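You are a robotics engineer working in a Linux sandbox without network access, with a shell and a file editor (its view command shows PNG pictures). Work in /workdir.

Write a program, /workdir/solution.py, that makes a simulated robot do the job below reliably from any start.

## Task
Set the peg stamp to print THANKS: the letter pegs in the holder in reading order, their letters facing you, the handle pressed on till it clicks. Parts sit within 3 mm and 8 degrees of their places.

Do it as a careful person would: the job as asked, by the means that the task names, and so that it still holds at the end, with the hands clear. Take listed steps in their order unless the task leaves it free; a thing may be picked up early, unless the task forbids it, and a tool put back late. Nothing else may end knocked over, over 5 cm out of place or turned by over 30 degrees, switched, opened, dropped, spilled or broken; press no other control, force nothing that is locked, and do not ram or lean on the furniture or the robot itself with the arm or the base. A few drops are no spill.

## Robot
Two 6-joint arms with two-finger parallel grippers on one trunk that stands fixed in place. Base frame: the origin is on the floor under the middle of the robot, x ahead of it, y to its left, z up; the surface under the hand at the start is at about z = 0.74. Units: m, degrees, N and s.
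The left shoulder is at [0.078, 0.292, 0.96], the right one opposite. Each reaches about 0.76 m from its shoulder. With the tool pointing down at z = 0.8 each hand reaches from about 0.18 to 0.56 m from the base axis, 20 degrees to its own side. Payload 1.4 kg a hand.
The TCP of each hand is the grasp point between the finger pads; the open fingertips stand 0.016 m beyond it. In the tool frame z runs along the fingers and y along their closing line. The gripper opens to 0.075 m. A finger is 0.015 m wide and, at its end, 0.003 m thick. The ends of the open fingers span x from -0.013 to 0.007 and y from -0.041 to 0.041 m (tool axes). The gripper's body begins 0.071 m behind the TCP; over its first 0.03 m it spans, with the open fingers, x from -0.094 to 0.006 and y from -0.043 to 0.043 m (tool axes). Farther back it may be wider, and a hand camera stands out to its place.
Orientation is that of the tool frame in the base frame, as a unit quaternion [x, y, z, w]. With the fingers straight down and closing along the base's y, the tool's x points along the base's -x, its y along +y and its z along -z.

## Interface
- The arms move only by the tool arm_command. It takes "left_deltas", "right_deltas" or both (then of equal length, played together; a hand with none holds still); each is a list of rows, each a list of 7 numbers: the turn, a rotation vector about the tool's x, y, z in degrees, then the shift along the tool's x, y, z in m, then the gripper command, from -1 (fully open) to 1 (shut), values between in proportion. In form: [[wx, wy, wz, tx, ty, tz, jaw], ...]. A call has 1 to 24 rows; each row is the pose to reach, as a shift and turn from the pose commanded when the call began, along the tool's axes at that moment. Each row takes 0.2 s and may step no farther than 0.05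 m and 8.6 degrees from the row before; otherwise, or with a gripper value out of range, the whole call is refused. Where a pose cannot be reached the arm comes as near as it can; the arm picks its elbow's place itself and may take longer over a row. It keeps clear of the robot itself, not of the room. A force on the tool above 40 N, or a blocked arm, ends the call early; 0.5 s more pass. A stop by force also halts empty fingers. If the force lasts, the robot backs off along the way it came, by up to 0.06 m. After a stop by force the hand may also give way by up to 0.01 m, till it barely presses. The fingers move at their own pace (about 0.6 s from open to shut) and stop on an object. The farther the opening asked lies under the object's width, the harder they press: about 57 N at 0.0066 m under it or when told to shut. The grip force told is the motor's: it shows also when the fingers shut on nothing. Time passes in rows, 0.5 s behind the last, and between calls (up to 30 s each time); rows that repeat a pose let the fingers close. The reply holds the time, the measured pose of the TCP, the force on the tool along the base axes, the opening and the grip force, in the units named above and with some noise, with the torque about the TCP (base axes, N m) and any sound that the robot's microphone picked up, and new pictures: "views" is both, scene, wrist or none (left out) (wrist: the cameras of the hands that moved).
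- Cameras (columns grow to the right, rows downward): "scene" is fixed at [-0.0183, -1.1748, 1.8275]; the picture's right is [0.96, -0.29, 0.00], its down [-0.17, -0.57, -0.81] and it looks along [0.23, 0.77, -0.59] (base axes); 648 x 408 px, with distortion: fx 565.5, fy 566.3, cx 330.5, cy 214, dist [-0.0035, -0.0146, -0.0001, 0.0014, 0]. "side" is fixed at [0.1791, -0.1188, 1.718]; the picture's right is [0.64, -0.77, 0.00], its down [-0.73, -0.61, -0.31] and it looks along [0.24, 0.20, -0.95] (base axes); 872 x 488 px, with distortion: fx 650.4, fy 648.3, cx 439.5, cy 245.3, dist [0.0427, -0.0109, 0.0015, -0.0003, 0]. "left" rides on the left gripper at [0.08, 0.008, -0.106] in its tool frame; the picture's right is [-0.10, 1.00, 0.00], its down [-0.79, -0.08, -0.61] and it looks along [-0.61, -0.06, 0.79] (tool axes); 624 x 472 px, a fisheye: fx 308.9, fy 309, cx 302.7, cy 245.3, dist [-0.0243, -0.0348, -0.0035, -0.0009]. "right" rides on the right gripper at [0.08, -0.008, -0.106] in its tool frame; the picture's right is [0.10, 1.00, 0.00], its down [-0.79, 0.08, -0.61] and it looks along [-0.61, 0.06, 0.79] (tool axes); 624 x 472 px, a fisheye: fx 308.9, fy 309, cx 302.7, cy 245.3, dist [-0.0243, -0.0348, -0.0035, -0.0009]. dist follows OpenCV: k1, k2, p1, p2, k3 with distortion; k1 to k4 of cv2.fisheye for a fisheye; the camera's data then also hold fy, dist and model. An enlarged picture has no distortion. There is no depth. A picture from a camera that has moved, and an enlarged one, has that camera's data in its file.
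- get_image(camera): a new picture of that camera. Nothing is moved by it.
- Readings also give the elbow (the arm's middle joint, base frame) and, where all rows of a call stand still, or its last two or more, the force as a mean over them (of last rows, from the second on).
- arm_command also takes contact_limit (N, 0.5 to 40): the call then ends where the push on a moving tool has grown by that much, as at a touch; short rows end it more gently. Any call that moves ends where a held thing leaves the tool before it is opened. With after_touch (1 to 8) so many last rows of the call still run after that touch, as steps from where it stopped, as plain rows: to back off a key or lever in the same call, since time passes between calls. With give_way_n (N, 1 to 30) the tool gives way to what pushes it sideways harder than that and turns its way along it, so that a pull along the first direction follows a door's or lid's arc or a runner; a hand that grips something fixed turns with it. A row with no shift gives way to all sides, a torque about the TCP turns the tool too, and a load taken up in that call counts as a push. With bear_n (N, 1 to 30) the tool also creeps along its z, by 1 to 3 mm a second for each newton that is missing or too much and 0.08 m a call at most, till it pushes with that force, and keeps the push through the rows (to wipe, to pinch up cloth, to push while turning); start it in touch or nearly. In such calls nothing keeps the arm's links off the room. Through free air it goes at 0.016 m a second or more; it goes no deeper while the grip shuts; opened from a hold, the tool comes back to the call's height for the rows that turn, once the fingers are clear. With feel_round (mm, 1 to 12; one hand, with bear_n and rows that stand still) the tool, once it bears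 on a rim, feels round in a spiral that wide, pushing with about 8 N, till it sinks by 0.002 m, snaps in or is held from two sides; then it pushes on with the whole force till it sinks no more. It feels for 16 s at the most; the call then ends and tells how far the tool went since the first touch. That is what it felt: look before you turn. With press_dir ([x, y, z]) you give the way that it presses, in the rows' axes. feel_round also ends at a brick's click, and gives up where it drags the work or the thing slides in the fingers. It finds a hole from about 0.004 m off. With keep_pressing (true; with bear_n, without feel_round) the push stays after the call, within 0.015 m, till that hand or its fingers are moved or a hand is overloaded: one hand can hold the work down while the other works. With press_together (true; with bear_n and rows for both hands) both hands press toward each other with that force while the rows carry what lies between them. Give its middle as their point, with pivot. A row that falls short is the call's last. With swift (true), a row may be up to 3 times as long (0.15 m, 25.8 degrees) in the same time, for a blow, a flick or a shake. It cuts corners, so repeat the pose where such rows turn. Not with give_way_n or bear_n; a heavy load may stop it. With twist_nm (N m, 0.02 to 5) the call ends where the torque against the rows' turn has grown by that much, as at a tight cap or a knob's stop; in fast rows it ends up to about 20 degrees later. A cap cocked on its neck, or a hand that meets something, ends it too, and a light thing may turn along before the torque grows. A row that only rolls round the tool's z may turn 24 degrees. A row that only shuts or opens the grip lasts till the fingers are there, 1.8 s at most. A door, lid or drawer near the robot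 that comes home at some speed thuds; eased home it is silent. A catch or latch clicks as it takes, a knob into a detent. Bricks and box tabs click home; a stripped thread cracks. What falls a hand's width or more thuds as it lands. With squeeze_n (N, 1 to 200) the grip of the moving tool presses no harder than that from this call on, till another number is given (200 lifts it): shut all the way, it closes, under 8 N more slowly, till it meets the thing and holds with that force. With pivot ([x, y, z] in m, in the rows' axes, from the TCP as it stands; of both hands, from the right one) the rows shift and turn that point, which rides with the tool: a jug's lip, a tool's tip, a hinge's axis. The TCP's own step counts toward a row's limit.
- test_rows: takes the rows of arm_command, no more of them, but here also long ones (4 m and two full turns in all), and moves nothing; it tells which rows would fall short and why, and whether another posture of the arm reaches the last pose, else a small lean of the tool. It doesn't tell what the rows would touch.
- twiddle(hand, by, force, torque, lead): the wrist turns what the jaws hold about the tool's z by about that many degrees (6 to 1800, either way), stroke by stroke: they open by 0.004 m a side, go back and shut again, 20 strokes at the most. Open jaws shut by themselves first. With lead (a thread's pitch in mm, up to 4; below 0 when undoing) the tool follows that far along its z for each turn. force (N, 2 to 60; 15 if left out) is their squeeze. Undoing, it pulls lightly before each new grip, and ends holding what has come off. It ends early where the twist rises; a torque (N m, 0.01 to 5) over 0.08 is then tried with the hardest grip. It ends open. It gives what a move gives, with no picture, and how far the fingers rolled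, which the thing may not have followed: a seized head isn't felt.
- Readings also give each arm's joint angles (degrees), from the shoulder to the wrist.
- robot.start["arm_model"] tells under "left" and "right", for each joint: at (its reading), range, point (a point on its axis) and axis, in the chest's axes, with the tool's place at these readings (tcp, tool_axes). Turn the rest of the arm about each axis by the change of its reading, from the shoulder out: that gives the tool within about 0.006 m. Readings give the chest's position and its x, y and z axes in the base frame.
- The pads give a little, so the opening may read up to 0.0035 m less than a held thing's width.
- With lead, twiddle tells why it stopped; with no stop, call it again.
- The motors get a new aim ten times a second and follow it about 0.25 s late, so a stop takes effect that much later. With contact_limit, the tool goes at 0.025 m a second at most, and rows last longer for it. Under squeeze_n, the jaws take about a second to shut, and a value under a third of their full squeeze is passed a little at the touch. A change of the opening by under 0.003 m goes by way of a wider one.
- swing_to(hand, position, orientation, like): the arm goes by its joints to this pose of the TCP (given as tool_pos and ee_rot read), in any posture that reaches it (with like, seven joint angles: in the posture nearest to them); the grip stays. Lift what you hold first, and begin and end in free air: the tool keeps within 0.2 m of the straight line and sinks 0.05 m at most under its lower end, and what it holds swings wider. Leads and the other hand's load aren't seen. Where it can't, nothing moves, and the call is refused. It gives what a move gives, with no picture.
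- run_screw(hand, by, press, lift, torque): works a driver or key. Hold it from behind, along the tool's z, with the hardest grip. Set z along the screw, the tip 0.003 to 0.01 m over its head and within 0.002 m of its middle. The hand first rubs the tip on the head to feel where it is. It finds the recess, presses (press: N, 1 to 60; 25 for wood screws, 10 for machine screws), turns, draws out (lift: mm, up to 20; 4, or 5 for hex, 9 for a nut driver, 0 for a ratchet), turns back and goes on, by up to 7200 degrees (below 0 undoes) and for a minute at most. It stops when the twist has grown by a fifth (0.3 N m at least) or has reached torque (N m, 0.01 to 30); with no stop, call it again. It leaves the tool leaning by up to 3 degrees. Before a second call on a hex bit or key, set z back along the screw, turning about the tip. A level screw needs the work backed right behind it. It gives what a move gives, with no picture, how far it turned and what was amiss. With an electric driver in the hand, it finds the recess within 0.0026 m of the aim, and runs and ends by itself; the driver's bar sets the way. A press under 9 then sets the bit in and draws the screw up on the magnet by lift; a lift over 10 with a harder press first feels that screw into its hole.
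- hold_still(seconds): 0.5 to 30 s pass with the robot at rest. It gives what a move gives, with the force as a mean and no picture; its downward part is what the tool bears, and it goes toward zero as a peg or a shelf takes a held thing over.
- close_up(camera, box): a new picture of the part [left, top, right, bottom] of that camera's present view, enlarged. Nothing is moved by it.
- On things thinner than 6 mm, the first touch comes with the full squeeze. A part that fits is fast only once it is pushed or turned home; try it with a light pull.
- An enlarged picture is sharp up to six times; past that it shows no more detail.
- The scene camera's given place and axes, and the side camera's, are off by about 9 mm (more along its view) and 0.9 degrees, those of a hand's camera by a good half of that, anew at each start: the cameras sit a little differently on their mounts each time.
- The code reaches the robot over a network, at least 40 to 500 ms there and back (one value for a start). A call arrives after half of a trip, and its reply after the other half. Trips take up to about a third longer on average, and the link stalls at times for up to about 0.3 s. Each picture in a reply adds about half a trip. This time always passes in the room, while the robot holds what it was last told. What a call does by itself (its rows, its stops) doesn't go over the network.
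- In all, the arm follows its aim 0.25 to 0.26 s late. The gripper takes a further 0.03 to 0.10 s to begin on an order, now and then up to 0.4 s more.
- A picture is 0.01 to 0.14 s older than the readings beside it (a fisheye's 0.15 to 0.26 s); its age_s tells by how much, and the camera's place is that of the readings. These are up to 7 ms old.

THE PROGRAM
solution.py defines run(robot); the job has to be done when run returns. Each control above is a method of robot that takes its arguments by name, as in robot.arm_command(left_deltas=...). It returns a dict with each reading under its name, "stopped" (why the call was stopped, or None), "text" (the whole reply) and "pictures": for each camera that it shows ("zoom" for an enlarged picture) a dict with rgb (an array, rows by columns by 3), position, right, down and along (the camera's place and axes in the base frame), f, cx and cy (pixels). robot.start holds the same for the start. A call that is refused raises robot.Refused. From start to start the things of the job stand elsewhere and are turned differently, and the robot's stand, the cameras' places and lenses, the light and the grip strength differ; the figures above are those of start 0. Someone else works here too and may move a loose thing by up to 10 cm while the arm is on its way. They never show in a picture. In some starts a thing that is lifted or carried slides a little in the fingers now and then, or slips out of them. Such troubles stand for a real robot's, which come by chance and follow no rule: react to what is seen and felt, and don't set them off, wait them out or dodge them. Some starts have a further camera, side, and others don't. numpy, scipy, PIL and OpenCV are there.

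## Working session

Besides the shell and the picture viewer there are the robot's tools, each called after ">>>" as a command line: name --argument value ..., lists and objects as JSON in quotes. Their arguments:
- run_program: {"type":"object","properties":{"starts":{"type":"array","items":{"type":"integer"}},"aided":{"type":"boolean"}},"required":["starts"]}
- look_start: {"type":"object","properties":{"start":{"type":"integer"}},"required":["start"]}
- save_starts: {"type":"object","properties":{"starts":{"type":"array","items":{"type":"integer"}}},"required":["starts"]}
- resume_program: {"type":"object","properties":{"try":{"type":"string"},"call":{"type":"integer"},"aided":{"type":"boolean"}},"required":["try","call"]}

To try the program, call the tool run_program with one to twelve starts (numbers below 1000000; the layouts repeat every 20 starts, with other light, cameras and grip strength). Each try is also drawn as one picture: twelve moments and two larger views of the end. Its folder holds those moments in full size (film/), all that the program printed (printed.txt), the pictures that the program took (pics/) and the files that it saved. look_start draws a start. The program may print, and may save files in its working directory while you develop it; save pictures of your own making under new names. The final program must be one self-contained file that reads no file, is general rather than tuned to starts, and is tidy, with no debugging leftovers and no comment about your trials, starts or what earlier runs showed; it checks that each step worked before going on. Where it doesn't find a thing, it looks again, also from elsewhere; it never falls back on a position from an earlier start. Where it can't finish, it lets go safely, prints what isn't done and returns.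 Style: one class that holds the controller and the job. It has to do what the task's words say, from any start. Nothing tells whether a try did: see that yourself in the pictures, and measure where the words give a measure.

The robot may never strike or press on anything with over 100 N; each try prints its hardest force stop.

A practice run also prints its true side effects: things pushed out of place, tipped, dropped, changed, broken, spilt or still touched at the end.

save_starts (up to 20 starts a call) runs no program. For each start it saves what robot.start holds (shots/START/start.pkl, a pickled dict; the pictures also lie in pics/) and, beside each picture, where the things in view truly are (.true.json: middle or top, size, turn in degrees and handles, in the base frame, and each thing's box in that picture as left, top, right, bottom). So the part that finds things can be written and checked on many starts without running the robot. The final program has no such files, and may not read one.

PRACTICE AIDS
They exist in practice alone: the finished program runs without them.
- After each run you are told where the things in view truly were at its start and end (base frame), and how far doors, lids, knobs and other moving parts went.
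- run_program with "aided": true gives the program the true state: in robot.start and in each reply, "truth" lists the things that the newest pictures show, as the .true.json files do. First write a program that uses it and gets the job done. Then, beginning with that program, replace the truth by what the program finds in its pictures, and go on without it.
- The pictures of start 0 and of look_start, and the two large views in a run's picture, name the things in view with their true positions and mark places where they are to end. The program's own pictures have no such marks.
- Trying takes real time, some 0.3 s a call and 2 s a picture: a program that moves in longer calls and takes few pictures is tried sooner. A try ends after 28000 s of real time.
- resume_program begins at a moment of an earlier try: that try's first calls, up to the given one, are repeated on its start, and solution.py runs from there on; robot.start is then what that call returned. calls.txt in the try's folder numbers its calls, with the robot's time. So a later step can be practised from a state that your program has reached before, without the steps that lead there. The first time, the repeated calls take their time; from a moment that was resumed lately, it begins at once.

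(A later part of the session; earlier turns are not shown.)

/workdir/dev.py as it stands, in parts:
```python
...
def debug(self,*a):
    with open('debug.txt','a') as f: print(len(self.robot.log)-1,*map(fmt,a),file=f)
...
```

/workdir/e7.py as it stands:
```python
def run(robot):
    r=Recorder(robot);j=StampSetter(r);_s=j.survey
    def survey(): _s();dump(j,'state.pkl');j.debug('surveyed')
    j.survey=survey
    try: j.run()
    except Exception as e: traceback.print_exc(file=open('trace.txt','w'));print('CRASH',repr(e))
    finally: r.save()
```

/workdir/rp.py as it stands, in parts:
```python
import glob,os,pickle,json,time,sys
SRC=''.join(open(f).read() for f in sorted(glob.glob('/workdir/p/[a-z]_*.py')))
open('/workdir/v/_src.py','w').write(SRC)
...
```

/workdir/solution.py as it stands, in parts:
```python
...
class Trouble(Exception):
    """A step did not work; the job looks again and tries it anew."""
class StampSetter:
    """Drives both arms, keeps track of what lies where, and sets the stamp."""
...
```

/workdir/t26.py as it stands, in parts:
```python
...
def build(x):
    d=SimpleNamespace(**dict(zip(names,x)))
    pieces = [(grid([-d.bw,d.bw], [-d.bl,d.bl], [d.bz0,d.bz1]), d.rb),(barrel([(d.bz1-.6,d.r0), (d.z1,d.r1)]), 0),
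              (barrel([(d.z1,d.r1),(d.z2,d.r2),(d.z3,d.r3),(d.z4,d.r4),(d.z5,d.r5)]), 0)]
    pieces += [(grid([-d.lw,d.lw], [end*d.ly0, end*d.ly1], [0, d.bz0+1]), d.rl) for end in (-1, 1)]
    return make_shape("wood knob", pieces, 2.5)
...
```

```bash
cd /workdir; cat p/d_robot.py p/e_find.py
```

```text
# ---------------------------------------------------------------- the controller and the job

class Trouble(Exception):
    """A step did not work; the job looks again and tries it anew."""


class StampSetter:
    """Drives both arms, keeps track of what lies where, and sets the stamp."""

    def __init__(self, robot):
        self.robot = robot
        self.arms = [self.make_arm(name) for name in SIDES]
        self.random = np.random.default_rng(0)
        self.holder = SimpleNamespace(shape=HOLDER, pose=None)
        self.boards = []
        self.parts = {name: SimpleNamespace(name=name, shape=shape, pose=None, seated=False, lost=True, failures=0)
                      for name, shape in PARTS.items()}
        self.room = [keep_out(shift(0, 0, TABLE), [[0, -1, -0.1], [1.2, 1, 0]]),
                     keep_out(np.eye(4), [[-0.3, -0.6, 0.3], [0.168, 0.6, 0.868]])]
        self.unseen = keep_out(shift(0, 0, TABLE), [[0, -1, 0], [1.2, 1, 0.11]])
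        self.poster = keep_out(shift(0.5, 0, TABLE), [[0, -1, 0], [1, 1, 0.3]])
        self.tried = []
        self.clicked = self.proofread = False

    def make_arm(self, name):
        side, picture = SIDES[name], self.robot.get_image(camera=name)["pictures"][name]
        tool = self.tool_reading(self.robot.start, name)
        q = solve(side, tool)
        return SimpleNamespace(
            name=name, side=side, q=q, aim=q, lead=np.zeros(6), play=np.zeros(6), errors=ERROR_MEAN, trim=np.eye(4),
            jaw=WIDEST, held=None,
            opening=self.robot.start[name + "_gripper_width"], mount=inverse(tool) @ self.camera_reading(picture),
            lens=self.lens_of(picture), white=None, sightings=[], finger_sightings=[])

    # ------------------------------------------------------------ readings

    @staticmethod
    def tool_reading(reply, name):
        pose = shift(reply[name + "_tool_pos"])
        pose[:3, :3] = Rotation.from_quat(reply[name + "_ee_rot"]).as_matrix()
        return pose

    @staticmethod
    def camera_reading(picture):
        pose = shift(picture["position"])
        pose[:3, :3] = Rotation.from_matrix(np.c_[picture["right"], picture["down"], picture["along"]]).as_matrix()
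        return pose

    @staticmethod
    def lens_of(picture):
        return SimpleNamespace(f=picture["f"], fy=picture.get("fy", picture["f"]), cx=picture["cx"], cy=picture["cy"],
                               dist=picture.get("dist"), size=np.array(picture["rgb"].shape[1::-1]))

    def listen(self, reply):
        self.clicked |= any(sound in str(reply.get("heard")) for sound in ("snap", "click"))

    @staticmethod
    def note(arm, tool):
        """Takes a reading of the tool; each joint's play trails its last move."""
        q = solve(arm.side, tool)
        arm.play, arm.q = np.clip(arm.play + q - arm.q, -JOINT_PLAY, JOINT_PLAY), q

    @staticmethod
    def frames(arm, q, errors=None):
        """The true frames of the links and the tool at these joint readings."""
        true = q + joint_errors(arm.side, q, arm.errors if errors is None else errors)
        return [arm.trim @ frame for frame in links(arm.side, true)]

    def tool(self, arm):
        return self.frames(arm, arm.q - arm.play)[-1]

    def camera(self, arm, q, errors=None):
        errors = arm.errors if errors is None else errors
        return self.frames(arm, q, errors)[-1] @ arm.mount @ screw(errors[12:])

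    @staticmethod
    def joints_for(arm, tool):
        """The joint readings at which the tool truly has this pose, and their least margin to a limit."""
        true = solve(arm.side, inverse(arm.trim) @ tool)
        q = true - joint_errors(arm.side, true, arm.errors)
        return q, np.minimum(q - JOINT_LOW, JOINT_HIGH - q).min(-1)

    # ------------------------------------------------------------ room to move

    def other(self, arm):
        return self.arms[arm is self.arms[0]]

    def things(self, but=None):
        """All that has been found and is not in a hand."""
        held = [arm.held for arm in self.arms]
        return [thing for thing in [self.holder, *self.boards, *self.parts.values()]
                if thing.pose is not None and not any(thing is other for other in [but, *held])]

    def balls(self, arm, q, opening):
        """Middles and radii of the balls that fill the hand and the forearm at these joint readings."""
        frames, hand = self.frames(arm, q), hand_balls(opening)
        middles = [place(frames[link], np.array([ball[:3]])) for link, *ball in ARM_BALLS]
        return np.concatenate([place(frames[-1], hand[:, :3]), *middles], -2), np.r_[hand[:, 3], [b[4] for b in ARM_BALLS]]

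    def obstacles(self, but=None):
        """What to keep clear of; while a part is lost, that is all the space just above the table."""
        return [*self.things(but), *self.room, self.poster] + [self.unseen] * self.anything_lost()

    def anything_lost(self):
        return any(part.lost for part in self.parts.values())

    def bulk(self, arm):
        """An arm as obstacles for the other."""
        middles, radii = self.balls(arm, arm.q, WIDEST)
        cubes = [[middle - radius, middle + radius] for middle, radius in zip(middles, radii + 0.025) if radius > 0.05]
        return [keep_out(np.eye(4), *cubes), keep_out(self.tool(arm), [[-0.11, -0.085, -0.11], [0.03, 0.085, 0.03]])]

    def leeway(self, arm, q, opening, obstacles, far=0.03):
        """The clearance of the hand and the forearm from the obstacles, and of the hand from its own upper arm."""
        middles, radii = self.balls(arm, q, opening)
        hand = place(inverse(self.frames(arm, q)[1]), middles[..., :-len(ARM_BALLS), :])
        return np.minimum(clearance(hand, radii[:-len(ARM_BALLS)], [UPPER_ARM], far), clearance(middles, radii, obstacles, far))

    def gap(self, arm, q, obstacles):
        """The clearance of the arm, and of what it holds, at these joint readings."""
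        gap = self.leeway(arm, q, arm.opening, obstacles)
        if arm.held:
            load = place(self.frames(arm, q)[-1] @ arm.held.in_hand, arm.held.shape.skin)
            gap = np.minimum(gap, clearance(load, 0, obstacles))
        return gap

    # ------------------------------------------------------------ moving

    def send(self, arm, aims):
        """Commands the joint readings row by row; tells whether all rows ran."""
        for first in range(0, len(aims), 20):
            batch = aims[first:first + 20]
            steps = unscrew(inverse(links(arm.side, arm.aim)[-1]) @ links(arm.side, batch)[-1])
            rows = np.c_[steps[:, :3] / DEG, steps[:, 3:], np.full(len(steps), 1 - 2 * arm.jaw / WIDEST)]
            reply = self.robot.arm_command(**{arm.name + "_deltas": rows.tolist()})
            self.note(arm, self.tool_reading(reply, arm.name))
            self.listen(reply)
            arm.opening, arm.force = reply[arm.name + "_gripper_width"], np.array(reply[arm.name + "_contact_force"])
            hindered = reply["stopped"] or "out of reach" in reply["text"]
            arm.aim = arm.q if hindered else batch[-1]
            if arm.held and arm.opening < 4 * MM:
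                self.lose(arm)
            if hindered:
                return False
        return True

    def lose(self, arm):
        part, arm.held.pose, arm.held.lost, arm.held = arm.held, self.load_pose(arm), True, None
        raise Trouble(f"{part.name} has left the fingers")

    def follow(self, arm, path, pace=35 * MM, rest=2, touch=False):
        """Moves through joint readings, at a pace per row, leading each joint by what its friction holds back.

        The commanded pose cannot be read; unless the move may touch something, where it ends tells about it.
        """
        tools = links(arm.side, path)[-1]
        way, angle = apart(tools[:-1], tools[1:])
        effort = np.r_[0, np.cumsum(np.maximum(way / pace, angle / min(7 * DEG, 6 * pace)) + 1e-9)]
        marks = np.linspace(0, effort[-1], int(effort[-1]) + 2)
        path = np.stack([np.interp(marks, effort, column) for column in path.T], 1)
        aims = list(np.linspace(arm.aim, arm.q, 5)[1:]) if self.strayed(arm, arm.aim) else []
        for before, q in zip(path, path[1:]):
            arm.lead = np.clip(arm.lead + 3 * (q - before), -JOINT_LAG, JOINT_LAG)
            aims.append(q + arm.lead)
        arrived = self.send(arm, np.array(aims + aims[-1:] * rest))
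        if arrived and not touch:
            tools = links(arm.side, np.array([arm.aim, arm.q]))[-1]
            lag = tools[1, :3, 3] - tools[0, :3, 3]
            if norm(lag) > 15 * MM and arm.force @ unit(lag) < 0.3 * STIFFNESS * norm(lag):
                arm.aim = arm.q + arm.lead
            elif rest:
                arm.aim = arm.aim + np.clip(0.5 * (arm.q + arm.lead - arm.aim), -0.5 * DEG, 0.5 * DEG)
        return arrived

    @staticmethod
    def strayed(arm, q, way=12 * MM, angle=1.5 * DEG):
        """Whether the tool is that far from where these joint readings would put it."""
        return (np.array(apart(*links(arm.side, np.array([arm.q, q]))[-1])) > [way, angle]).any()

    def glide(self, arm, tool, pace=10 * MM, touch=False):
        """Moves the tool in a straight line; tells whether it went unhindered."""
        path, margin = self.joints_for(arm, between(self.tool(arm), tool))
        if margin[-1] < -4 * DEG:
            raise Trouble("a pose is out of reach")
        path += np.linspace(1, 0, len(path))[:, None] * (arm.q - path[0])
        return self.follow(arm, path, pace, touch=touch)

    def settle(self, arm, tool, across, along):
        """Corrects the tool's pose until it is that near the wanted one, sideways and in height."""
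        for _ in range(4):
            off = (self.tool(arm) - tool)[:3, 3]
            self.debug("   settle", np.r_[unscrew(self.tool(arm) @ inverse(tool))[:3], off])
            if norm(off[:2]) < across and abs(off[2]) < along and apart(self.tool(arm), tool)[1] < 1.2 * DEG:
                break
            self.glide(arm, tool, 6 * MM)

    def route(self, arm, goal):
        """Joint readings to pass on the way to the goal, clear of everything; None if there is no such way."""
        ends, obstacles = np.array([arm.q, goal]), self.obstacles() + self.bulk(self.other(arm))
        margins = np.clip(self.gap(arm, ends, obstacles) - 2 * MM, [-1, -6 * MM], 15 * MM)
        tools = self.frames(arm, ends)[-1]
        routes = [ends]
        for rise, back in ((0.03, 0), (0.06, 0), (0.1, 0.02), (0.14, 0.06)):
            tops, margin = self.joints_for(arm, shift(-back, 0, rise) @ tools)
            routes += [np.r_[ends[:1], tops[pick], ends[1:]] for pick in ([0], [1], [0, 1]) if margin[pick].min() > 0]
        hubs = shift(grid([0.28, 0.36], arm.side * np.array([0.1, 0.3]), [0.95, 1.02])) @ pointing(0, 15, 0)
        for hub, way in itertools.product(self.joints_for(arm, hubs)[0], routes[:7]):
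            hub[5] = ends[:, 5].mean()
            routes.append(np.insert(way, (len(way) + 1) // 2, hub, 0))
        for way in routes:
            path = np.concatenate([np.linspace(a, b, 3 + int(np.abs(b - a).max() / (2.5 * DEG)))
                                   for a, b in zip(way, way[1:])])
            travelled = np.abs(path[:, None] - ends).max(-1)
            if (self.gap(arm, path, obstacles) > np.minimum((margins + 0.05 * travelled).min(-1), 15 * MM)).all():
                return way
        return None

    def travel(self, arm, goal, rest=3):
        """Brings the joints to these readings, after the other arm has made room."""
        arm.trim = np.eye(4)
        if np.abs(goal - self.parking(arm)).max() > DEG:
            self.park(self.other(arm))
        way = self.route(arm, goal)
        if way is None:
            raise Trouble("no free way")
        for number, (a, b) in enumerate(zip(way, way[1:]), 2):
            pace = 25 * MM if arm.held else 35 * MM
            arrived = self.follow(arm, np.linspace(a, b, 60), pace, rest * (number == len(way)))
            if not arrived or self.strayed(arm, b, 30 * MM, 6 * DEG):
                raise Trouble("the arm was stopped on its way")

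    @staticmethod
    def parking(arm):
        return solve(arm.side, shift(0.25, 0.44 * arm.side, 0.99) @ pointing(25 * arm.side, 0, 0))

    def park(self, arm):
        if np.abs(arm.q - self.parking(arm)).max() > 3 * DEG:
            self.travel(arm, self.parking(arm), rest=0)

    def set_jaw(self, arm, opening):
        if abs(opening - arm.jaw) > MM:
            arm.jaw = opening
            self.send(arm, np.array([arm.aim] * 2))

    # ------------------------------------------------------------ looking

    def look(self, arm, points=None):
        """A view from the hand's camera, enlarged on these points if there are any."""
        if points is None:
            reply = self.robot.get_image(camera=arm.name)
        else:
            uv = project(arm.lens, place(inverse(self.camera(arm, arm.q)), points))
            half = np.clip(np.ptp(uv, axis=0) / 2, 40, arm.lens.size / 2)
            middle = np.clip((uv.min(0) + uv.max(0)) / 2, half, arm.lens.size - half)
            box = np.r_[middle - half, middle + half].round().astype(int).tolist()
            reply = self.robot.close_up(camera=arm.name, box=box)
        picture = reply["pictures"][arm.name if points is None else "zoom"]
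        self.listen(reply)
        self.note(arm, self.camera_reading(picture) @ inverse(arm.mount))
        view = self.lens_of(picture)
        view.arm, view.q = arm, arm.q - arm.play
        view.image = cv2.GaussianBlur(picture["rgb"].astype(np.float32), (0, 0), 0.65) + 6
        view.screens = [SimpleNamespace(shape=gripper_shape(arm.opening), pose=None)]
        self.locate(view)
        if points is None:
            view.clear = clear_mask(view)
        if arm.white is None:
            rgb, shown = colours_at(view, grid(np.arange(0.3, 0.55, 0.01), np.arange(-0.15, 0.25, 0.01), [TABLE]))
            arm.white = table_white(rgb[shown > 0.9])
        view.image /= arm.white
        return view

    def locate(self, view):
        """Gives a view the camera's true pose by the newest calibration."""
        view.pose = self.camera(view.arm, view.q)
        view.screens[0].pose = self.frames(view.arm, view.q)[-1]

    @staticmethod
    def around(thing, margin, pose=None):
        """Corners of a box around a thing."""
        corners = thing.shape.corners
        box = grid(*np.c_[corners.min(0) - margin, corners.max(0) + margin])
        return place(thing.pose if pose is None else pose, box)

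    def viewpoints(self, arm, points, distances, asides=(0,)):
        """Joint readings, with room around, at which the camera sees these points from above, clear of the fingers."""
        target = points.mean(0)
        heading = np.arctan2(target[1] - 0.3 * arm.side, target[0] - 0.06) / DEG
        yaw, pitch, roll, distance, aside = grid(heading + np.arange(-60, 61, 30), [0, 15, 30, 45],
                                                 np.arange(-150, 181, 30), distances, asides).T
        sight = unit(np.c_[np.full(len(aside), -0.3), aside, np.ones(len(aside))])
        mount = arm.mount @ screw(arm.errors[12:])
        tools = shift(target) @ pointing(yaw, pitch, roll) @ shift(-mount[:3, 3] - distance[:, None] * sight)
        q, margin = self.joints_for(arm, tools)
        keep = (margin > 4 * DEG) & ((tools[:, 2, :3] * sight).sum(1) < -0.55)
        q, local = q[keep], place(inverse(tools[keep]), points)
        ahead = place(inverse(mount), local)
        covered = blocked(gripper_shape(WIDEST).planes, mount[:3, 3], local.reshape(-1, 3)).reshape(local.shape[:2])
        q = q[(framed(arm.lens, ahead, project(arm.lens, ahead)) & ~covered).all(1)]
        return q[self.gap(arm, q, self.obstacles()) > 22 * MM]

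    def pin_down(self, shape, pose, views, things, doubt, plain=0.87, **options):
        """The best fit from the expected pose and, unless that is plainly right, from searches around it."""
        best = fit(shape, pose, views, things, doubt, **options)
        for _ in range(3):
            if best.score < plain:
                start = hunt(shape, pose, views, things, doubt, self.random)
                best = max(best, fit(shape, start, views, things, doubt, pose, **options), key=lambda found: found.score)
        return best

    # ------------------------------------------------------------ calibrating

    def calibrate(self):
        """Fits the arms' errors and the holder's pose to all that the cameras have seen of it and the fingers."""
        def holder_at(x):
            return shift(x[0], x[1], TABLE) @ turn(2, x[2])

        def misses(x):
            rows = [[x[2] / (8 * DEG)]]
            for arm, errors in zip(self.arms, x[3:].reshape(2, -1)):
                rows.append((errors - ERROR_MEAN) / ERROR_SPREAD)
                if arm.sightings:
                    q, seen, weight = map(np.array, zip(*arm.sightings))
                    miss = unscrew(inverse(self.camera(arm, q, errors) @ seen) @ holder_at(x))
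                    rows.append((weight @ miss[..., None]).ravel())
                if arm.finger_sightings:
                    seen, weight = map(np.array, zip(*arm.finger_sightings))
                    rows.append((weight @ unscrew(inverse(arm.mount @ screw(errors[12:]) @ seen))[..., None]).ravel())
            return np.concatenate(rows)

        start = np.r_[unscrew(self.holder.pose)[[3, 4, 2]], self.arms[0].errors, self.arms[1].errors]
        scale = np.r_[0.01, 0.01, DEG, ERROR_SPREAD, ERROR_SPREAD]
        x = least_squares(misses, start, loss="soft_l1", x_scale=scale, ftol=1e-4, max_nfev=25).x
        self.holder.pose = holder_at(x)
        self.arms[0].errors, self.arms[1].errors = x[3:].reshape(2, -1)

    @staticmethod
    def weight_of(covariance):
        return np.linalg.inv(np.linalg.cholesky(covariance))

    def sight_fingers(self, view):
        """Notes where the fingers stand in a fisheye picture."""
        arm = view.arm
        alone = SimpleNamespace(**{**vars(view), "screens": []})
        gripper = view.screens[0]
        found = fit(gripper.shape, gripper.pose, [alone], [], spread(0.7, 10), slack=EXACT,
                    reaches=(10, 7, 4, 2.5, 2, 2))
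        if found.score > 0.5:
            arm.finger_sightings.append((inverse(view.pose) @ found.pose, self.weight_of(found.doubt + spread(1.5, 0.3))))

    def sight_holder(self, view, pose, doubt):
        """Fits the holder in a close view and notes the result for the calibration; None if it does not fit."""
        things = self.things(but=self.holder) + [part for part in [view.arm.held] if part]
        found = self.pin_down(HOLDER, pose, [view], things, doubt, slack=EXACT)
        if found.score < 0.74:
            return None
        view.arm.sightings.append((view.q, inverse(view.pose) @ found.pose, self.weight_of(found.doubt + spread(0.25, 0.6))))
        return found.pose

    def survey_step(self, arm, q, views):
        """Looks from there at the table, the fingers and the holder, and calibrates."""
        self.travel(arm, q)
        view = self.look(arm)
        views.append(view)
        self.sight_fingers(view)
        guesses = [] if self.holder.pose is None else [self.holder.pose]
        if len(arm.sightings) < 4:
            guesses += [shift(0, 0, -18 * MM) @ pose for pose in
                        patches([view], "holder", 18 * MM, 36 * MM, 168 * MM, np.arange(-28, 29, 4) * DEG, 2)]
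        for guess in guesses:
            depth = spread_along(guess, guess[:3, 3] - view.pose[:3, 3], 22 / (1 + len(arm.sightings)))
            found = self.pin_down(HOLDER, guess, [view], [], spread(3, 8) + depth)
            if found.score > 0.62 and found.coloured > 0.42:
                pose = self.sight_holder(self.look(arm, self.around(self.holder, 6 * MM, found.pose)), found.pose, spread(2, 5))
                if self.holder.pose is None:
                    self.holder.pose = pose
                break
        if self.holder.pose is not None:
            self.calibrate()

    def survey(self):
        """Finds the holder and calibrates each arm on it, and finds all else in the views taken on the way."""
        views = []
        for arm in self.arms:
            self.set_jaw(arm, WIDEST)
            for x, y, pitch in ((0.33, 0.08, 10), (0.38, 0, 20), (0.3, 0.18, 10), (0.26, 0.03, 0), (0.35, 0.12, 30)):
                if not arm.sightings:
                    overview = shift(x, y * arm.side, 0.93) @ pointing(0, pitch, 0)
                    self.attempt(self.survey_step, arm, self.joints_for(arm, overview)[0], views)
            if not arm.sightings:
                raise Trouble("the holder is not to be seen")
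            self.poster = self.poster_at(self.holder.pose @ shift(0.14, 0, 0), 20 * DEG)
            visited = [arm.q]
            while len(arm.sightings) < 8 and len(visited) < 13:
                choices = np.r_[visited, self.viewpoints(arm, self.around(self.holder, 0), [0.25, 0.32], [-0.4, 0, 0.4])]
                novelty = norm((choices[:, None] - visited) * [3, 1, 1, 1.5, 2, 0.7]).min(1)
                visited.append(choices[np.argmax(novelty)])
                self.attempt(self.survey_step, arm, visited[-1], views)
        for view in views:
            self.locate(view)
        self.find_poster(views)
        self.map_table(views)
        self.take_stock(views)

    @staticmethod
    def poster_at(foot, lean):
        """The leaflet that stands behind the work, from the middle of its lower edge and its lean backwards."""
        return keep_out(foot @ turn(1, lean), [[0, -0.7, -0.05], [0.2, 0.7, 0.32]])

    # ------------------------------------------------------------ finding things

    def find_poster(self, views):
        """Finds the leaflet as the plane on which its print looks alike from everywhere."""
        sheet = grid([0], np.arange(-0.19, 0.19, 0.012), np.arange(0.015, 0.15, 0.012))
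        views = best_views(views, place(self.poster.pose, sheet), 8)
        best = np.array([0.19, 0, 30 * DEG])
        for span, counts in (([0.08, 9 * DEG, 7 * DEG], (21, 9, 4)), ([0.008, 2 * DEG, 4 * DEG], (7, 5, 7))):
            tried = best + grid(*[np.linspace(-s, s, count) for s, count in zip(span, counts)])
            feet = self.holder.pose @ shift(tried[:, 0], 0, 0) @ turn(2, tried[:, 1])
            alike = agreement(views, place(feet @ turn(1, tried[:, 2]), sheet))
            best, foot = tried[alike.argmax()], feet[alike.argmax()]
        if alike.max() > 0.3:
            self.poster = self.poster_at(foot @ shift(-3 * MM, 0, 0), best[2])

    def find_boards(self, views):
        """Finds the racks and the handle's rest; those that the views do not show stay where they were."""
        self.boards = [board for board in self.boards if presence(views, board.shape, board.pose, 1) > 0.4]
        for pose in patches(views, "brown", 19 * MM, 50 * MM, 168 * MM, np.arange(0, 180, 6) * DEG, 4):
            if all(norm(board.pose[:2, 3] - pose[:2, 3]) > 35 * MM for board in self.boards):
                pose = shift(0, 0, -19 * MM) @ pose
                near = best_views(views, place(pose, BOARDS[0].corners), 5)
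                doubt = spread([0.5, 0.5, 5], [6, 10, 1.5])
                fits = [self.pin_down(shape, pose, near, self.things(), doubt, 0.6, reaches=(10, 6, 3, 2, 2))
                        for shape in BOARDS]
                k = int(fits[1].score > fits[0].score)
                if fits[k].score > 0.4 and self.before_poster(pose):
                    self.boards.append(SimpleNamespace(shape=BOARDS[k], pose=fits[k].pose))

    def before_poster(self, pose):
        return (inverse(self.poster.pose) @ pose)[..., 0, 3] < 10 * MM

    def gather(self, shape, spot, views):
        """The pose near a spot that best puts the shape's spots on their colours and its halo beside them."""
        turns = screw(np.c_[Rotation.random(1200, self.random).as_rotvec(), np.zeros((1200, 3))])
        poses = spot @ turns @ shift(-shape.sign.at)
        for scale in (1, 1, 0.7, 0.45, 0.3, 0):
            sunk = np.maximum(TABLE - 3 * MM - place(poses, shape.skin)[..., 2].min(-1), 0)
            beside = vote(views, shape.sign.colour, place(poses, shape.sign.halo)).mean(-1)
            merit = presence(views, shape, poses) - 0.8 * beside - sunk / 0.04
            best = poses[np.argsort(-merit)[:20]]
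            steps = self.random.multivariate_normal(np.zeros(6), spread(10, 4), (15, 20))
            poses = (best @ shift(shape.sign.at) @ screw(scale * steps) @ shift(-shape.sign.at)).reshape(-1, 4, 4)
            poses[:20] = best
        return merit.max(), best[0], views

    def find_part(self, part, views):
        """The pose of a peg or the handle by these fisheye views, or None."""
        shape, sign, things = part.shape, part.shape.sign, self.things(but=part)
        spots = [spot for height in sign.heights for spot in patches(views, sign.colour, height, sign.size, sign.size, [0], 3)]
        spots = [spot for spot in spots if self.before_poster(spot) and vote(views, sign.colour, spot[:3, 3]) > 0.25]
        fits = []
        for enough in (1, 0.72, 0.65):
            if all(found.score < enough for found in fits):
                guesses = [self.gather(shape, spot, best_views(views, spot[None, :3, 3], 6)) for spot in spots]
                for merit, pose, near in sorted(guesses, key=lambda guess: -guess[0])[:3]:
                    for start in self.variants(part, pose):
                        if merit > 0.12 and all(found.score < 0.82 for found in fits):
                            fits.append(fit(shape, start, near[:5], things, spread(12, 5), reaches=(5, 3, 2, 2, 1.5)))
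        best = max(fits, key=lambda found: found.score + 0.5 * found.coloured, default=None)
        if best is None or best.score < 0.5 or best.coloured < 0.25:
            return None
        flat = resting(shape, best.pose)
        return best.pose if flat is None else flat

    @staticmethod
    def variants(part, pose):
        """Poses from which to fit a part whose rough pose is known: a peg also stood up, and spun."""
        if part.name == "handle":
            return [pose]
        standing = shift(*pose[:2, 3], TABLE + 24 * MM)
        return [start @ turn(2, spin * DEG) for start in (pose, standing) for spin in (0, 30, 60)]

    def take_stock(self, views):
        """Finds the lost parts, and the boards, in these fisheye views."""
        for part in reversed(self.parts.values()):
            pose = self.find_part(part, views) if part.lost else None
            if pose is not None:
                part.pose, part.lost, part.seated = pose, False, False
                self.debug("found", part.name, pose[:3, 3], pose[2, 2])
        self.find_boards(views)

    def search(self):
        """Looks for the lost parts from several sides: where they last were, then all over the table."""
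        places = [part.pose[:2, 3] for part in self.parts.values() if part.lost and part.pose is not None]
        places += list(place(self.holder.pose, grid([0.1, -0.1], [0.22, 0, -0.22], [0]))[:, :2])
        views = []
        for x, y in places:
            points, eyes = np.array([[x, y, TABLE]]) + grid([-0.03, 0.03], [-0.03, 0.03], [0]), []
            for _ in range(3):
                arm = self.face(points, [0.26, 0.32, 0.38], eyes)
                if arm:
                    views.append(self.look(arm))
                    eyes.append(views[-1].pose[:3, 3])
            if views:
                self.take_stock(views)
            if not self.anything_lost():
                return
        for part in self.parts.values():
            if part.lost:
                part.pose, part.lost, part.seated = None, False, False
```

```bash
cd /workdir; cat p/f_plan.py dev.py e7.py
```

```text
    # ------------------------------------------------------------ planning

    def map_table(self, views):
        """Marks, every centimetre, where the table around the holder is plain and well within its edges."""
        points = place(self.holder.pose, grid(np.arange(-30, 31), np.arange(-30, 31), [0]) * 0.01)
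        plain = (vote(views, "table", points) > 0.4).reshape(61, 61)
        self.plain = ndimage.binary_erosion(ndimage.binary_closing(plain, iterations=3), iterations=2)

    def stops(self, part, count, ups):
        """Poses in which a part can be put down in front of the holder, with one of these of its directions up."""
        shape, draws = part.shape, 20 * count
        ups = self.random.choice(ups, draws)
        tips = unit(np.cross(ups + [1e-6, 0, 0], UP)) * np.arccos(np.clip(ups[:, 2:], -1, 1))
        x, y, yaw = self.random.uniform([-0.19, -0.24, -np.pi], [0, 0.24, np.pi], (draws, 3)).T
        poses = shift(x, y, 0) @ turn(2, yaw) @ screw(np.c_[tips, 0 * tips])
        skin = place(poses, shape.skin)
        cells = np.clip(np.round(skin[..., :2] / 0.01).astype(int) + 30, 0, 60)
        keep = self.plain[cells[..., 0], cells[..., 1]].all(1) & (skin[..., 0].min(1) > -0.195)
        poses = self.holder.pose @ shift(0, 0, -skin[keep, :, 2].min(1)) @ poses[keep]
        return poses[clearance(place(poses, shape.skin), 0, self.things(but=part)) > 18 * MM][:count]

    @staticmethod
    def backed_off(tools, straight, way=45 * MM):
        """Poses of the tool drawn straight back, or else upwards at a right angle to its closing line."""
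        closing = tools[..., :3, 1]
        ways = np.where(np.array(straight)[..., None], -tools[..., :3, 2], unit(UP - closing * closing[..., 2:]))
        return shift(way * ways) @ tools

    def costs(self, arm, part, poses, grasps):
        """How awkward it is to hold the part at each pose by each grasp; infinite where that cannot be done.

        A pose of the tool that has failed before counts as more awkward; after failures, less room will do.
        """
        tools = poses[:, None] @ np.array([grasp.pose for grasp in grasps])
        spare = [grasp.spare for grasp in grasps]
        q, margin = self.joints_for(arm, np.array([tools, self.backed_off(tools, spare)]))
        margin, gap, obstacles = margin.min(0), np.full(tools.shape[:2], -1.0), self.obstacles(but=part)
        possible = (margin > 2 * DEG) & (tools[..., 2, 2] < -0.2) & (np.abs(tools[..., 2, 1]) < np.where(spare, 0.75, 0.45))
        cost = 2 * np.maximum(1 - margin / (14 * DEG), 0) ** 2 + 1 + tools[..., 2, 2]
        for opening in {grasp.opening for grasp in grasps}:
            some = possible & [grasp.opening == opening for grasp in grasps]
            gap[some] = self.leeway(arm, q[:, some], opening, obstacles, 10 * MM).min(0)
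            berth = clearance(*self.balls(arm, q[0, some], opening), self.loose(but=part), 20 * MM)
            sight = np.linspace(arm.mount[:3, 3], [0, 0, 0], 9)[1:-1]
            blind = clearance(place(tools[some], sight), 4 * MM, obstacles, MM) < 0
            cost[some] += 3 * (1 - gap[some] / (10 * MM)) ** 3 + 2 * (1 - berth / (20 * MM)) ** 2 + 5 * blind
        for tool in self.tried:
            cost += 2 * (norm(tools[..., :3, 3] - tool[:3, 3]) < 15 * MM) * (tools[..., :3, 0] @ tool[:3, 0] > 0.93)
        return np.where(gap > max(1 - part.failures, -3) * MM, cost + [grasp.cost for grasp in grasps], np.inf)

    def arrivals(self, arm, part, stops, grasps):
        """The costs of the grasps at a part's stops, of which the first are its seats."""
        costs = self.costs(arm, part, stops, grasps)
        costs[:len(part.shape.seats), [grasp.spare for grasp in grasps]] = np.inf
        return costs

    def seats(self, part, rise):
        """The part's poses in its place, raised by that much."""
        return self.holder.pose @ shift(0, 0, rise) @ part.shape.seats

    def plan(self, part, aside=False):
        """The arm and grasp with which the easiest chain of moves to the part's place begins.

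        The part keeps the poses at which that move may end, each with the cost of the rest of the chain.
        With aside, the part is first put down somewhere else.
        """
        shape, seats = part.shape, self.seats(part, part.shape.release)
        ease = np.minimum(*[self.costs(arm, part, part.pose[None], shape.spares)[0] for arm in self.arms])
        grasps = shape.grasps + [shape.spares[k] for k in np.argsort(ease)[:60] if ease[k] < np.inf]
        first = np.concatenate([self.costs(arm, part, part.pose[None], grasps)[0] for arm in self.arms])
        for count, enough in ((12, 5), (150, 16), (400, 99)):
            stops = np.r_[seats, self.stops(part, count, shape.rests)]
            costs = np.concatenate([self.arrivals(arm, part, stops, grasps) for arm in self.arms], 1)
            values = np.where(np.arange(len(stops)) < len(seats), 0, np.inf)
            for _ in range(3):
                onward = (costs + values[:, None]).min(0)
                values = np.minimum(values, (costs + onward).min(1) + 4)
            values[:len(seats)] += 999 * aside
            totals = first + (costs + values[:, None]).min(0)
            if totals.min() < enough:
                part.stops, part.values = stops, np.minimum(values, 500)
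                best = int(totals.argmin())
                return self.arms[best // len(grasps)], grasps[best % len(grasps)]
        return None, None

# ---------------- dev harness
import pickle, time, sys, traceback
np.set_printoptions(precision=2,suppress=True,linewidth=200)
class Recorder:
    def __init__(s,robot):
        s.robot=robot;s.start=robot.start;s.Refused=robot.Refused;s.log=[('start',{},s.strip(robot.start))];s.truth={};s.take(robot.start)
    def take(s,r):
        s.newest=r.get('truth') or getattr(s,'newest',[])
        s.clock=r.get('clock',getattr(s,'clock',0))
    def strip(s,r): return {**r,'pictures':{k:{a:b for a,b in v.items() if a!='rgb'} for k,v in r.get('pictures',{}).items()}}
    def __getattr__(s,n):
        def f(**k):
            r=getattr(s.robot,n)(**k);s.log.append((n,k,s.strip(r)));s.take(r)
            if r.get('stopped') and 'sank' not in r['stopped']: print('STOP',len(s.log)-1,r['stopped'][:110],file=open('debug.txt','a'))
            return r
        return f
    def save(s): pickle.dump(s.log,open('log.pkl','wb'))
def fmt(a):
    if isinstance(a,SimpleNamespace): return 'score %.2f col %.2f seen %d sd %s'%(a.score,a.coloured,a.seen,fmt(np.sqrt(np.diag(a.doubt))))
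    if isinstance(a,np.ndarray) and a.shape==(6,): return '[%.1f %.1f %.1f|%.1f %.1f %.1f]'%tuple(a/([DEG]*3+[MM]*3))
    if isinstance(a,float): return '%.4g'%a
    return str(a)
def debug(self,*a):
    with open('debug.txt','a') as f: print(len(self.robot.log)-1,*map(fmt,a),file=f)
StampSetter.debug=debug
def dump(j,name):
    keep=j.robot;j.robot=None;pickle.dump({k:v for k,v in vars(j).items() if not callable(v)},open(name,'wb'));j.robot=keep
def run(robot):
    r=Recorder(robot);j=StampSetter(r);_s=j.survey
    def survey(): _s();dump(j,'state.pkl');j.debug('surveyed')
    j.survey=survey
    try: j.run()
    except Exception as e: traceback.print_exc(file=open('trace.txt','w'));print('CRASH',repr(e))
    finally: r.save()
```

```bash
cd /workdir; cat p/g_handle.py p/h_job.py
```

```text
    # ------------------------------------------------------------ measuring a part

    def face(self, points, distances, earlier, part=None, side=np.zeros(3)):
        """Brings a camera obliquely before these points, away from earlier places, and gives the arm that went.

        It prefers a corner of the part and the side that are given.
        """
        middle, choices = points.mean(0), []
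        for arm in self.arms:
            q = self.viewpoints(arm, points, distances, [-0.3, 0, 0.3])
            eyes = self.camera(arm, q)[:, :3, 3]
            sights = unit(eyes - middle)
            cost = 0.3 * norm(q - arm.q) + 5 * norm(eyes - middle) + 4 * np.abs(sights[:, 2] - 0.76) - 8 * sights @ side
            cost += sum(5 * np.maximum(0.7 - norm(sights - unit(eye - middle)), 0) for eye in earlier)
            if part:
                cost -= 2 * np.abs(sights @ part.pose[:3, :3]).min(1) + 0.5 * (sights @ part.pose[:3, 2] > 0.2)
            for k in np.argsort(cost)[:25]:
                eye = SimpleNamespace(pose=shift(eyes[k]), screens=[])
                covered = hidden(eye, place(part.pose, part.shape.skin), self.things(but=part)).mean() if part else 0
                choices.append((cost[k] + 6 * covered, arm, q[k]))
        for _, arm, q in sorted(choices, key=lambda choice: choice[0])[:12:3]:
            self.set_jaw(arm, WIDEST)
            if self.attempt(self.travel, arm, q):
                return arm
        return None

    def notice_changes(self, view):
        """Marks the loose parts that a fisheye view should show and does not."""
        for part in self.parts.values():
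            if part.pose is not None and part is not view.arm.held and not part.seated:
                spots = place(part.pose, np.concatenate([spots for _, spots in part.shape.spots]))
                shown = colours_at(view, spots)[1] * ~hidden(view, spots, self.things(but=part))
                part.lost |= shown.mean() > 0.85 and presence([view], part.shape, part.pose) < 0.1

    def inspect(self, part):
        """Measures a loose part closely, and reads which way a peg's letters face."""
        shape, things, views = part.shape, self.things(but=part), []
        for _ in range(5):
            arm = self.face(self.around(part, 6 * MM), [0.2, 0.25, 0.31], [view.pose[:3, 3] for view in views], part)
            if arm is None:
                break
            self.notice_changes(self.look(arm))
            if self.anything_lost():
                raise Trouble("something is no longer where it was")
            views.append(self.look(arm, self.around(part, 14 * MM)))
            best = None
            for start in self.variants(part, part.pose):
                if best is None or best.score < 0.87:
                    found = self.pin_down(shape, start, views[-2:], things, spread(8, 5), slack=spread(0.4, 1.2))
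                    best = found if best is None or found.score > best.score else best
            if best.score < 0.62:
                continue
            part.pose = best.pose
            if part.name in WORD:
                own = [fit(shape, best.pose, [view], things, spread(2, 2), slack=EXACT).pose for view in views]
                evidence = sum(letter_evidence(part.name, pose, [view], things) for pose, view in zip(own, views))
                part.pose = best.pose @ PEG_TURNS[evidence.argmax()]
                self.debug("letters", part.name, best.score, evidence)
                if np.diff(np.sort(evidence))[-1] < 0.5:
                    continue
            flat = resting(shape, part.pose)
            if flat is not None:
                part.pose = flat
            if flat is not None or len(views) > 1:
                return
        part.lost = True
        raise Trouble(f"{part.name} could not be measured")

    def sight_load(self, arm):
        """Measures how the held part sits in the fingers."""
        part, things = arm.held, self.things()
        view = self.look(arm, self.around(part, 10 * MM, self.load_pose(arm)))
        for doubt in (spread(4, 2.5), spread(12, 6), spread(25, 8)):
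            found = self.pin_down(part.shape, self.load_pose(arm), [view], things, doubt, 0.8, slack=EXACT)
            self.debug("load", found, unscrew(inverse(self.load_pose(arm)) @ found.pose))
            if found.score > 0.62:
                part.in_hand = inverse(self.tool(arm)) @ found.pose
                return True
        return False

    def load_pose(self, arm):
        return self.tool(arm) @ arm.held.in_hand

    # ------------------------------------------------------------ picking up and putting down

    def pick(self, arm, part, grasp):
        """Takes the part by this grasp, looking at it again on the way down, and lifts it if it has to travel."""
        def tool_at(way):
            return self.backed_off(part.pose @ grasp.pose, grasp.spare, way)

        self.tried.append(tool_at(0))
        q = self.joints_for(arm, np.array([tool_at(45 * MM), tool_at(0)]))[0]
        room = self.leeway(arm, q, grasp.opening, self.obstacles(but=part), 20 * MM).min()
        opening = grasp.opening + 10 * MM * (room > 11 * MM and not grasp.spare)
        self.set_jaw(arm, opening)
        self.travel(arm, q[0])
        for _ in range(2):
            view = self.look(arm, self.around(part, 8 * MM))
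            found = self.pin_down(part.shape, part.pose, [view], self.things(but=part), spread(2.5, 2.5), 0.8, slack=EXACT)
            self.debug("pregrasp", found, unscrew(inverse(part.pose) @ found.pose), room)
            if found.score < 0.52:
                raise Trouble(f"{part.name} is not as it was")
            part.pose = found.pose
            self.settle(arm, tool_at(20 * MM), 1.8 * MM, 4 * MM)
        if not self.glide(arm, tool_at(0), 4 * MM) or apart(self.tool(arm), tool_at(0))[0] > 7 * MM:
            raise Trouble(f"the fingers met something on their way to {part.name}")
        self.settle(arm, tool_at(0), 1.5 * MM, 1.5 * MM)
        self.set_jaw(arm, 0)
        self.debug("grip", arm.opening)
        if not -5 * MM < arm.opening - grasp.width < 3 * MM:
            self.set_jaw(arm, opening)
            raise Trouble(f"the fingers did not close well on {part.name}")
        arm.held, arm.grasp, part.in_hand = part, grasp, inverse(self.tool(arm)) @ part.pose
        if not self.started(part, part.pose):
            self.loosen(arm)
            self.glide(arm, shift(0, 0, 30 * MM) @ self.tool(arm))
        self.tried.pop()

    def loosen(self, arm):
        """Rights a peg that sticks askew in a socket, lest the holder come up with it."""
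        pose = inverse(self.holder.pose) @ self.load_pose(arm)
        x, y, z = place(pose, np.array([[0, 0, -22]]) * MM)[0] / MM
        if arm.held.name in WORD and abs(x) < 10 and abs(y) < 60 and z < 27:
            uprights = shift(0, (y // 20 * 20 + 10) * MM, (z + 22) * MM) @ PEG_TURNS[:4]
            upright = self.holder.pose @ uprights[apart(uprights, pose)[1].argmin()]
            self.glide(arm, upright @ inverse(arm.held.in_hand), 2 * MM, touch=True)

    def let_go(self, arm):
        """Stops pressing, opens the fingers and draws them clear."""
        self.send(arm, np.array([arm.q] * 2))
        arm.held.pose, arm.held, arm.lead = self.load_pose(arm), None, np.zeros(6)
        self.set_jaw(arm, arm.grasp.opening)
        self.glide(arm, self.backed_off(self.tool(arm), arm.grasp.spare))

    def hold(self, arm):
        """The grasp by which the part is held now."""
        return SimpleNamespace(**{**vars(arm.grasp), "pose": inverse(arm.held.in_hand)})

    def deliver(self, arm):
        """Carries the held part to its place, or to where it can be grasped anew."""
        part = arm.held
        if self.started(part, self.load_pose(arm)):
            return self.push_home(arm)
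        self.sight_load(arm)
        costs = self.arrivals(arm, part, part.stops, [self.hold(arm)])[:, 0] + part.values
        best = int(costs.argmin())
        self.debug("deliver", part.name, best, costs[best], part.stops[best][:3, 3])
        if np.isinf(costs[best]) or best < len(part.shape.seats) and costs[best] > 8:
            return self.set_aside(arm)
        self.tried.append(part.stops[best] @ inverse(part.in_hand))
        if best < len(part.shape.seats):
            self.insert(arm, best)
        else:
            self.put_down(arm, part.stops[best])
        self.tried.pop()

    def set_aside(self, arm):
        """Puts the held part down at a free spot: on one of its faces, or else tilted as it is now."""
        part = arm.held
        for ups in (part.shape.rests, [self.load_pose(arm)[2, :3]]):
            stops = self.stops(part, 300, ups)
            costs = self.costs(arm, part, stops, [self.hold(arm)])[:, 0]
            if np.isfinite(costs).any():
                self.tried.append(stops[costs.argmin()] @ inverse(part.in_hand))
                return self.put_down(arm, stops[costs.argmin()])
        raise Trouble(f"there is no place for {part.name}")

    def put_down(self, arm, pose):
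        part = arm.held
        self.travel(arm, self.joints_for(arm, shift(0, 0, 25 * MM) @ pose @ inverse(part.in_hand))[0])
        self.sight_load(arm)
        self.glide(arm, shift(0, 0, 7 * MM) @ pose @ inverse(part.in_hand), 5 * MM)
        self.glide(arm, shift(0, 0, -2 * MM) @ pose @ inverse(part.in_hand), 3 * MM, touch=True)
        self.debug("put down", unscrew(inverse(pose) @ self.load_pose(arm)), arm.force)
        self.let_go(arm)

    # ------------------------------------------------------------ setting the stamp

    def take_bearings(self, arm):
        """Trims the arm's reckoning, for as long as it stays here, so that the holder lies where the camera sees it."""
        view = self.look(arm, self.around(self.holder, 0))
        things = self.things(but=self.holder)
        if arm.held:
            things.append(SimpleNamespace(shape=arm.held.shape, pose=self.load_pose(arm)))
        found = self.pin_down(HOLDER, self.holder.pose, [view], things, spread(1, 2), 0.8, slack=EXACT)
        self.debug("holder", found, unscrew(inverse(self.holder.pose) @ found.pose))
        if found.score > 0.6:
            arm.trim = self.holder.pose @ inverse(found.pose) @ arm.trim

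    def offset(self, part, pose):
        """The screw from the part's place to this pose."""
        return min(unscrew(inverse(self.seats(part, 0)) @ pose), key=lambda step: norm(step[:3]))

    def started(self, part, pose):
        """Whether the part at this pose has entered its place, the right way round."""
        step = self.offset(part, pose)
        return norm(step[:3]) < 6 * DEG and norm(step[3:5]) < 4 * MM and step[5] < part.shape.entered

    def insert(self, arm, seat):
        """Steers the held part into its place by sight."""
        part, shape = arm.held, arm.held.shape

        def tool_at(rise):
            return self.seats(part, rise)[seat] @ inverse(part.in_hand)

        self.clicked = False
        self.travel(arm, self.joints_for(arm, tool_at(shape.hover))[0])
        if not self.sight_load(arm):
            raise Trouble(f"{part.name} cannot be made out in the fingers")
        self.take_bearings(arm)
        self.settle(arm, tool_at(shape.hover), 2 * MM, 6 * MM)
        for _ in range(2):
            self.glide(arm, tool_at(shape.mouth + 7 * MM), 5 * MM)
            self.settle(arm, tool_at(shape.mouth + 7 * MM), 2 * MM, 4 * MM)
            self.glide(arm, tool_at(shape.mouth), 2.5 * MM)
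            self.sight_load(arm)
            self.take_bearings(arm)
            self.settle(arm, tool_at(shape.mouth), 0.9 * MM, 2.5 * MM)
            if self.work_in(arm, tool_at(shape.release - 4 * MM)):
                return self.push_home(arm)
        self.glide(arm, tool_at(shape.hover), 5 * MM)
        raise Trouble(f"{part.name} does not go in")

    def work_in(self, arm, tool):
        """Lowers the held part and, where it catches on an edge, rubs it round in growing circles till it enters."""
        self.glide(arm, tool, 1.5 * MM, touch=True)
        angles = np.linspace(0, 2.5 * np.pi, 16)
        for radius in (2.5 * MM, 4 * MM, 6 * MM):
            self.debug("down", self.offset(arm.held, self.load_pose(arm)), arm.force)
            if self.started(arm.held, self.load_pose(arm)):
                return True
            radii = radius * np.interp(angles, [0, 1, 7, angles[-1]], [0, 1, 1, 0])
            circle = shift(radii * np.cos(angles), radii * np.sin(angles), 0) @ tool
            self.follow(arm, self.joints_for(arm, circle)[0], radius / 2, touch=True)
        self.debug("down", self.offset(arm.held, self.load_pose(arm)), arm.force)
        return self.started(arm.held, self.load_pose(arm))

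    def push_home(self, arm):
        """Lets a peg slide down, or presses the handle till it clicks; then lets go and checks by sight."""
        part = arm.held
        for _ in range(12):
            if part.name in WORD or self.clicked or arm.force[2] > 28:
                break
            tools = shift(0, 0, -np.array([1.5, 3, 4.5, 6, 6]) * MM) @ links(arm.side, arm.aim)[-1]
            if not self.send(arm, solve(arm.side, tools)):
                break
            self.debug("press", self.offset(part, self.load_pose(arm)), arm.force, self.clicked)
        self.let_go(arm)
        self.set_jaw(arm, WIDEST)
        self.take_bearings(arm)
        self.check_seat(part, self.look(arm, self.around(part, 12 * MM)))
        if not part.seated:
            raise Trouble(f"{part.name} is not home")

    def home(self, part):
        """Whether the part, as last measured, is all the way down in its place and the right way round."""
        down = self.started(part, part.pose) and self.offset(part, part.pose)[5] < 3.5 * MM
        return down and (part.name in WORD or self.clicked)

    def check_seat(self, part, view):
        """Notes whether a close view shows the part home, and a peg's letters facing the robot."""
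        seat, things = part.pose @ inverse(screw(self.offset(part, part.pose))), self.things(but=part)
        fits = [fit(part.shape, shift(0, 0, rise * MM) @ seat, [view], things, spread(2, [0.8, 0.8, 8]),
                    slack=EXACT, reaches=(3, 2, 1.5, 1, 0.7)) for rise in (0, 4, 8, 13)]
        found = max(fits, key=lambda found: found.score)
        part.pose, legible = found.pose, False
        if part.name in WORD:
            evidence = letter_evidence(part.name, found.pose, [view], things)
            self.debug("   read", evidence)
            part.pose = found.pose @ PEG_TURNS[np.argmax(evidence + 0.4 * np.eye(len(evidence))[0])]
            legible = evidence[0] > 0.9
        part.seated = (found.score > 0.55 or legible) and self.home(part)
        if part.seated:
            part.pose = seat
        self.debug("seat", part.name, part.seated, found, unscrew(inverse(seat) @ found.pose))

    def read_word(self):
        """Checks all pegs once more, from the front."""
        pegs = [self.parts[letter] for letter in WORD]
        points = np.concatenate([self.around(peg, 0) for peg in pegs])
        arm = self.face(points, [0.2, 0.25], [], side=-self.holder.pose[:3, 0])
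        if arm is None:
            raise Trouble("the word cannot be seen from the front")
        self.take_bearings(arm)
        view = self.look(arm, np.concatenate([self.around(peg, 8 * MM) for peg in pegs]))
        for peg in pegs:
            self.check_seat(peg, view)
        self.proofread = all(peg.seated for peg in pegs)
        if not self.proofread:
            raise Trouble("the word is not set right")

    # ------------------------------------------------------------ the job

    def in_the_way(self, part):
        """The loose part, if any, that lies over this one's place."""
        way = np.concatenate([place(self.seats(part, rise)[0], part.shape.skin) for rise in (0, 20 * MM, 40 * MM)])
        return next((other for other in self.loose(but=part) if clearance(way, 0, [other]) < 8 * MM), None)

    def loose(self, but):
        return [part for part in self.parts.values() if part is not but and part.pose is not None and not part.seated]

    def fetch(self, part):
        """Picks up the part, or first a loose one that keeps it from its place."""
        other = self.in_the_way(part)
        if other is None:
            self.inspect(part)
            part.seated = self.home(part)
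            if part.seated:
                return
            arm, grasp = self.plan(part)
            if arm:
                self.debug("plan", part.name, arm.name, unscrew(grasp.pose))
                return self.pick(arm, part, grasp)
            ends = np.r_[part.pose[None, :3, 3], self.seats(part, 0)[:, :3, 3]]
            other = min(self.loose(but=part), key=lambda other: clearance(ends, 0, [other], 1.0), default=None)
        if other:
            self.inspect(other)
            arm, grasp = self.plan(other, aside=True)
            if arm:
                return self.pick(arm, other, grasp)
        raise Trouble(f"there is no way to move {part.name}")

    def step(self, part):
        """Does what comes next for the part that is due."""
        holding = [arm for arm in self.arms if arm.held]
        part.lost |= part.pose is None
        if holding:
            self.deliver(holding[0])
        elif self.anything_lost():
            self.search()
            if part.pose is None:
                raise Trouble(f"{part.name} is nowhere to be seen")
        elif part.name == "handle" and not self.proofread:
            self.read_word()
        else:
            self.fetch(part)

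    def back_off(self):
        """Raises any hand that is down among the things."""
        for arm in self.arms:
            if self.gap(arm, arm.q, self.obstacles()) < 10 * MM and self.tool(arm)[2, 3] < TABLE + 0.13:
                self.glide(arm, self.backed_off(self.tool(arm), False))

    def attempt(self, action, *arguments):
        """Tells whether an action worked; if it did not, says why and draws the hands back."""
        try:
            action(*arguments)
        except (Trouble, self.robot.Refused) as trouble:
            self.debug(f"TROUBLE {trouble}")
            with contextlib.suppress(Trouble, self.robot.Refused):
                self.back_off()
            return False
        return True

    def lower(self, arm):
        """Lowers the held part onto whatever is under it, and lets go."""
        drops = np.arange(0, 0.4, 2 * MM)
        gaps = clearance(place(shift(0, 0, -drops) @ self.load_pose(arm), arm.held.shape.skin), 0, self.things() + self.room)
        self.glide(arm, shift(0, 0, -drops[np.argmax(gaps < MM)]) @ self.tool(arm), 4 * MM, touch=True)
        self.let_go(arm)

    def finish(self):
        """Frees the hands, takes them away from the work, and tells what is not done."""
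        for arm in self.arms:
            for action in (self.set_aside, self.set_aside, self.lower):
                if arm.held:
                    self.attempt(action, arm)
        for arm in self.arms * 2:
            self.attempt(self.park, arm)
        missing = [part.name for part in self.parts.values() if not part.seated]
        print("Not done: " + ", ".join(missing) + " not in place." if missing else "The stamp is set to THANKS.")

    def run(self):
        if self.attempt(self.survey):
            for _ in range(90):
                part = next((part for part in self.parts.values() if not part.seated), None)
                if part is None or part.failures > 9:
                    break
                part.failures += not self.attempt(self.step, part)
        self.finish()
```

```bash
cd /workdir; python - <<'E'
import re,glob
for f in glob.glob('p/[a-z]_*.py'):
    s=open(f).read();t=s
    t=t.replace('''class Trouble(Exception):
    """A step did not work; the job looks again and tries it anew."""


''','')
    t=t.replace('raise Trouble(','raise RuntimeError(')
    t=t.replace('''        except (Trouble, self.robot.Refused) as trouble:
            self.debug(f"TROUBLE {trouble}")
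            with contextlib.suppress(Trouble, self.robot.Refused):''','''        except self.troubles as trouble:
            print(f"Setback: {trouble}.")
            self.debug(f"TROUBLE {trouble!r}")
            with contextlib.suppress(*self.troubles):''')
    t=t.replace('''        self.robot = robot
''','''        self.robot = robot
        self.troubles = (RuntimeError, ValueError, robot.Refused)
''')
    if t!=s: open(f,'w').write(t)
E
grep -n "Trouble\|troubles" p/*.py; cat sm.py; cat > build.sh <<'E'
#!/bin/bash
# dev: ./build.sh dev ; final: ./build.sh
cd /workdir
if [ "$1" = dev ]; then cat p/[a-z]_*.py dev.py e7.py > solution.py
else cat p/[a-z]_*.py | grep -v '^ *self\.debug(' > solution.py; printf '\n\ndef run(robot):\n    StampSetter(robot).run()\n' >> solution.py; fi
python -c "import ast;ast.parse(open('solution.py').read())" && wc -l solution.py
E
chmod +x build.sh; ./build.sh; ./build.sh dev
```

```text
p/d_robot.py:8:        self.troubles = (RuntimeError, ValueError, robot.Refused)
p/h_job.py:57:        except self.troubles as trouble:
p/h_job.py:60:            with contextlib.suppress(*self.troubles):
import sys,re,glob,pickle
# short summary of runs
for d in sorted(sum([glob.glob(f'/workdir/runs/{a}*') for a in sys.argv[1:]],[]),key=lambda d:(d.split('_')[0],int(d.split('start')[-1]))):
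    L=open(d+'/debug.txt').read().split('\n');out=[];downs=0
    for l in L:
        w=l.split()
        if not w: continue
        if w[0]=='STOP': out.append('STOP%s(%s)'%(w[1],' '.join(w[7:13])))
        elif w[1]=='TROUBLE': out.append('!%s(%s)'%(w[0],' '.join(w[2:])))
        elif w[1]=='down': downs+=1
        elif w[1]=='seat': out.append(w[2][:2]+('' if w[3]=='True' else '?')+('x%d'%downs if downs>1 else ''));downs=0
        elif w[1]=='put': out.append('put')
        elif w[1]=='found' and int(w[0])>90: out.append('found:'+w[2])
    P=open(d+'/printed.txt').read().strip().split('\n')
    print(d.split('/')[-1],L[-2].split()[0],' '.join(out),'|',P[-1][:100] if len(P)>1 else '')
1638 solution.py
1685 solution.py
```

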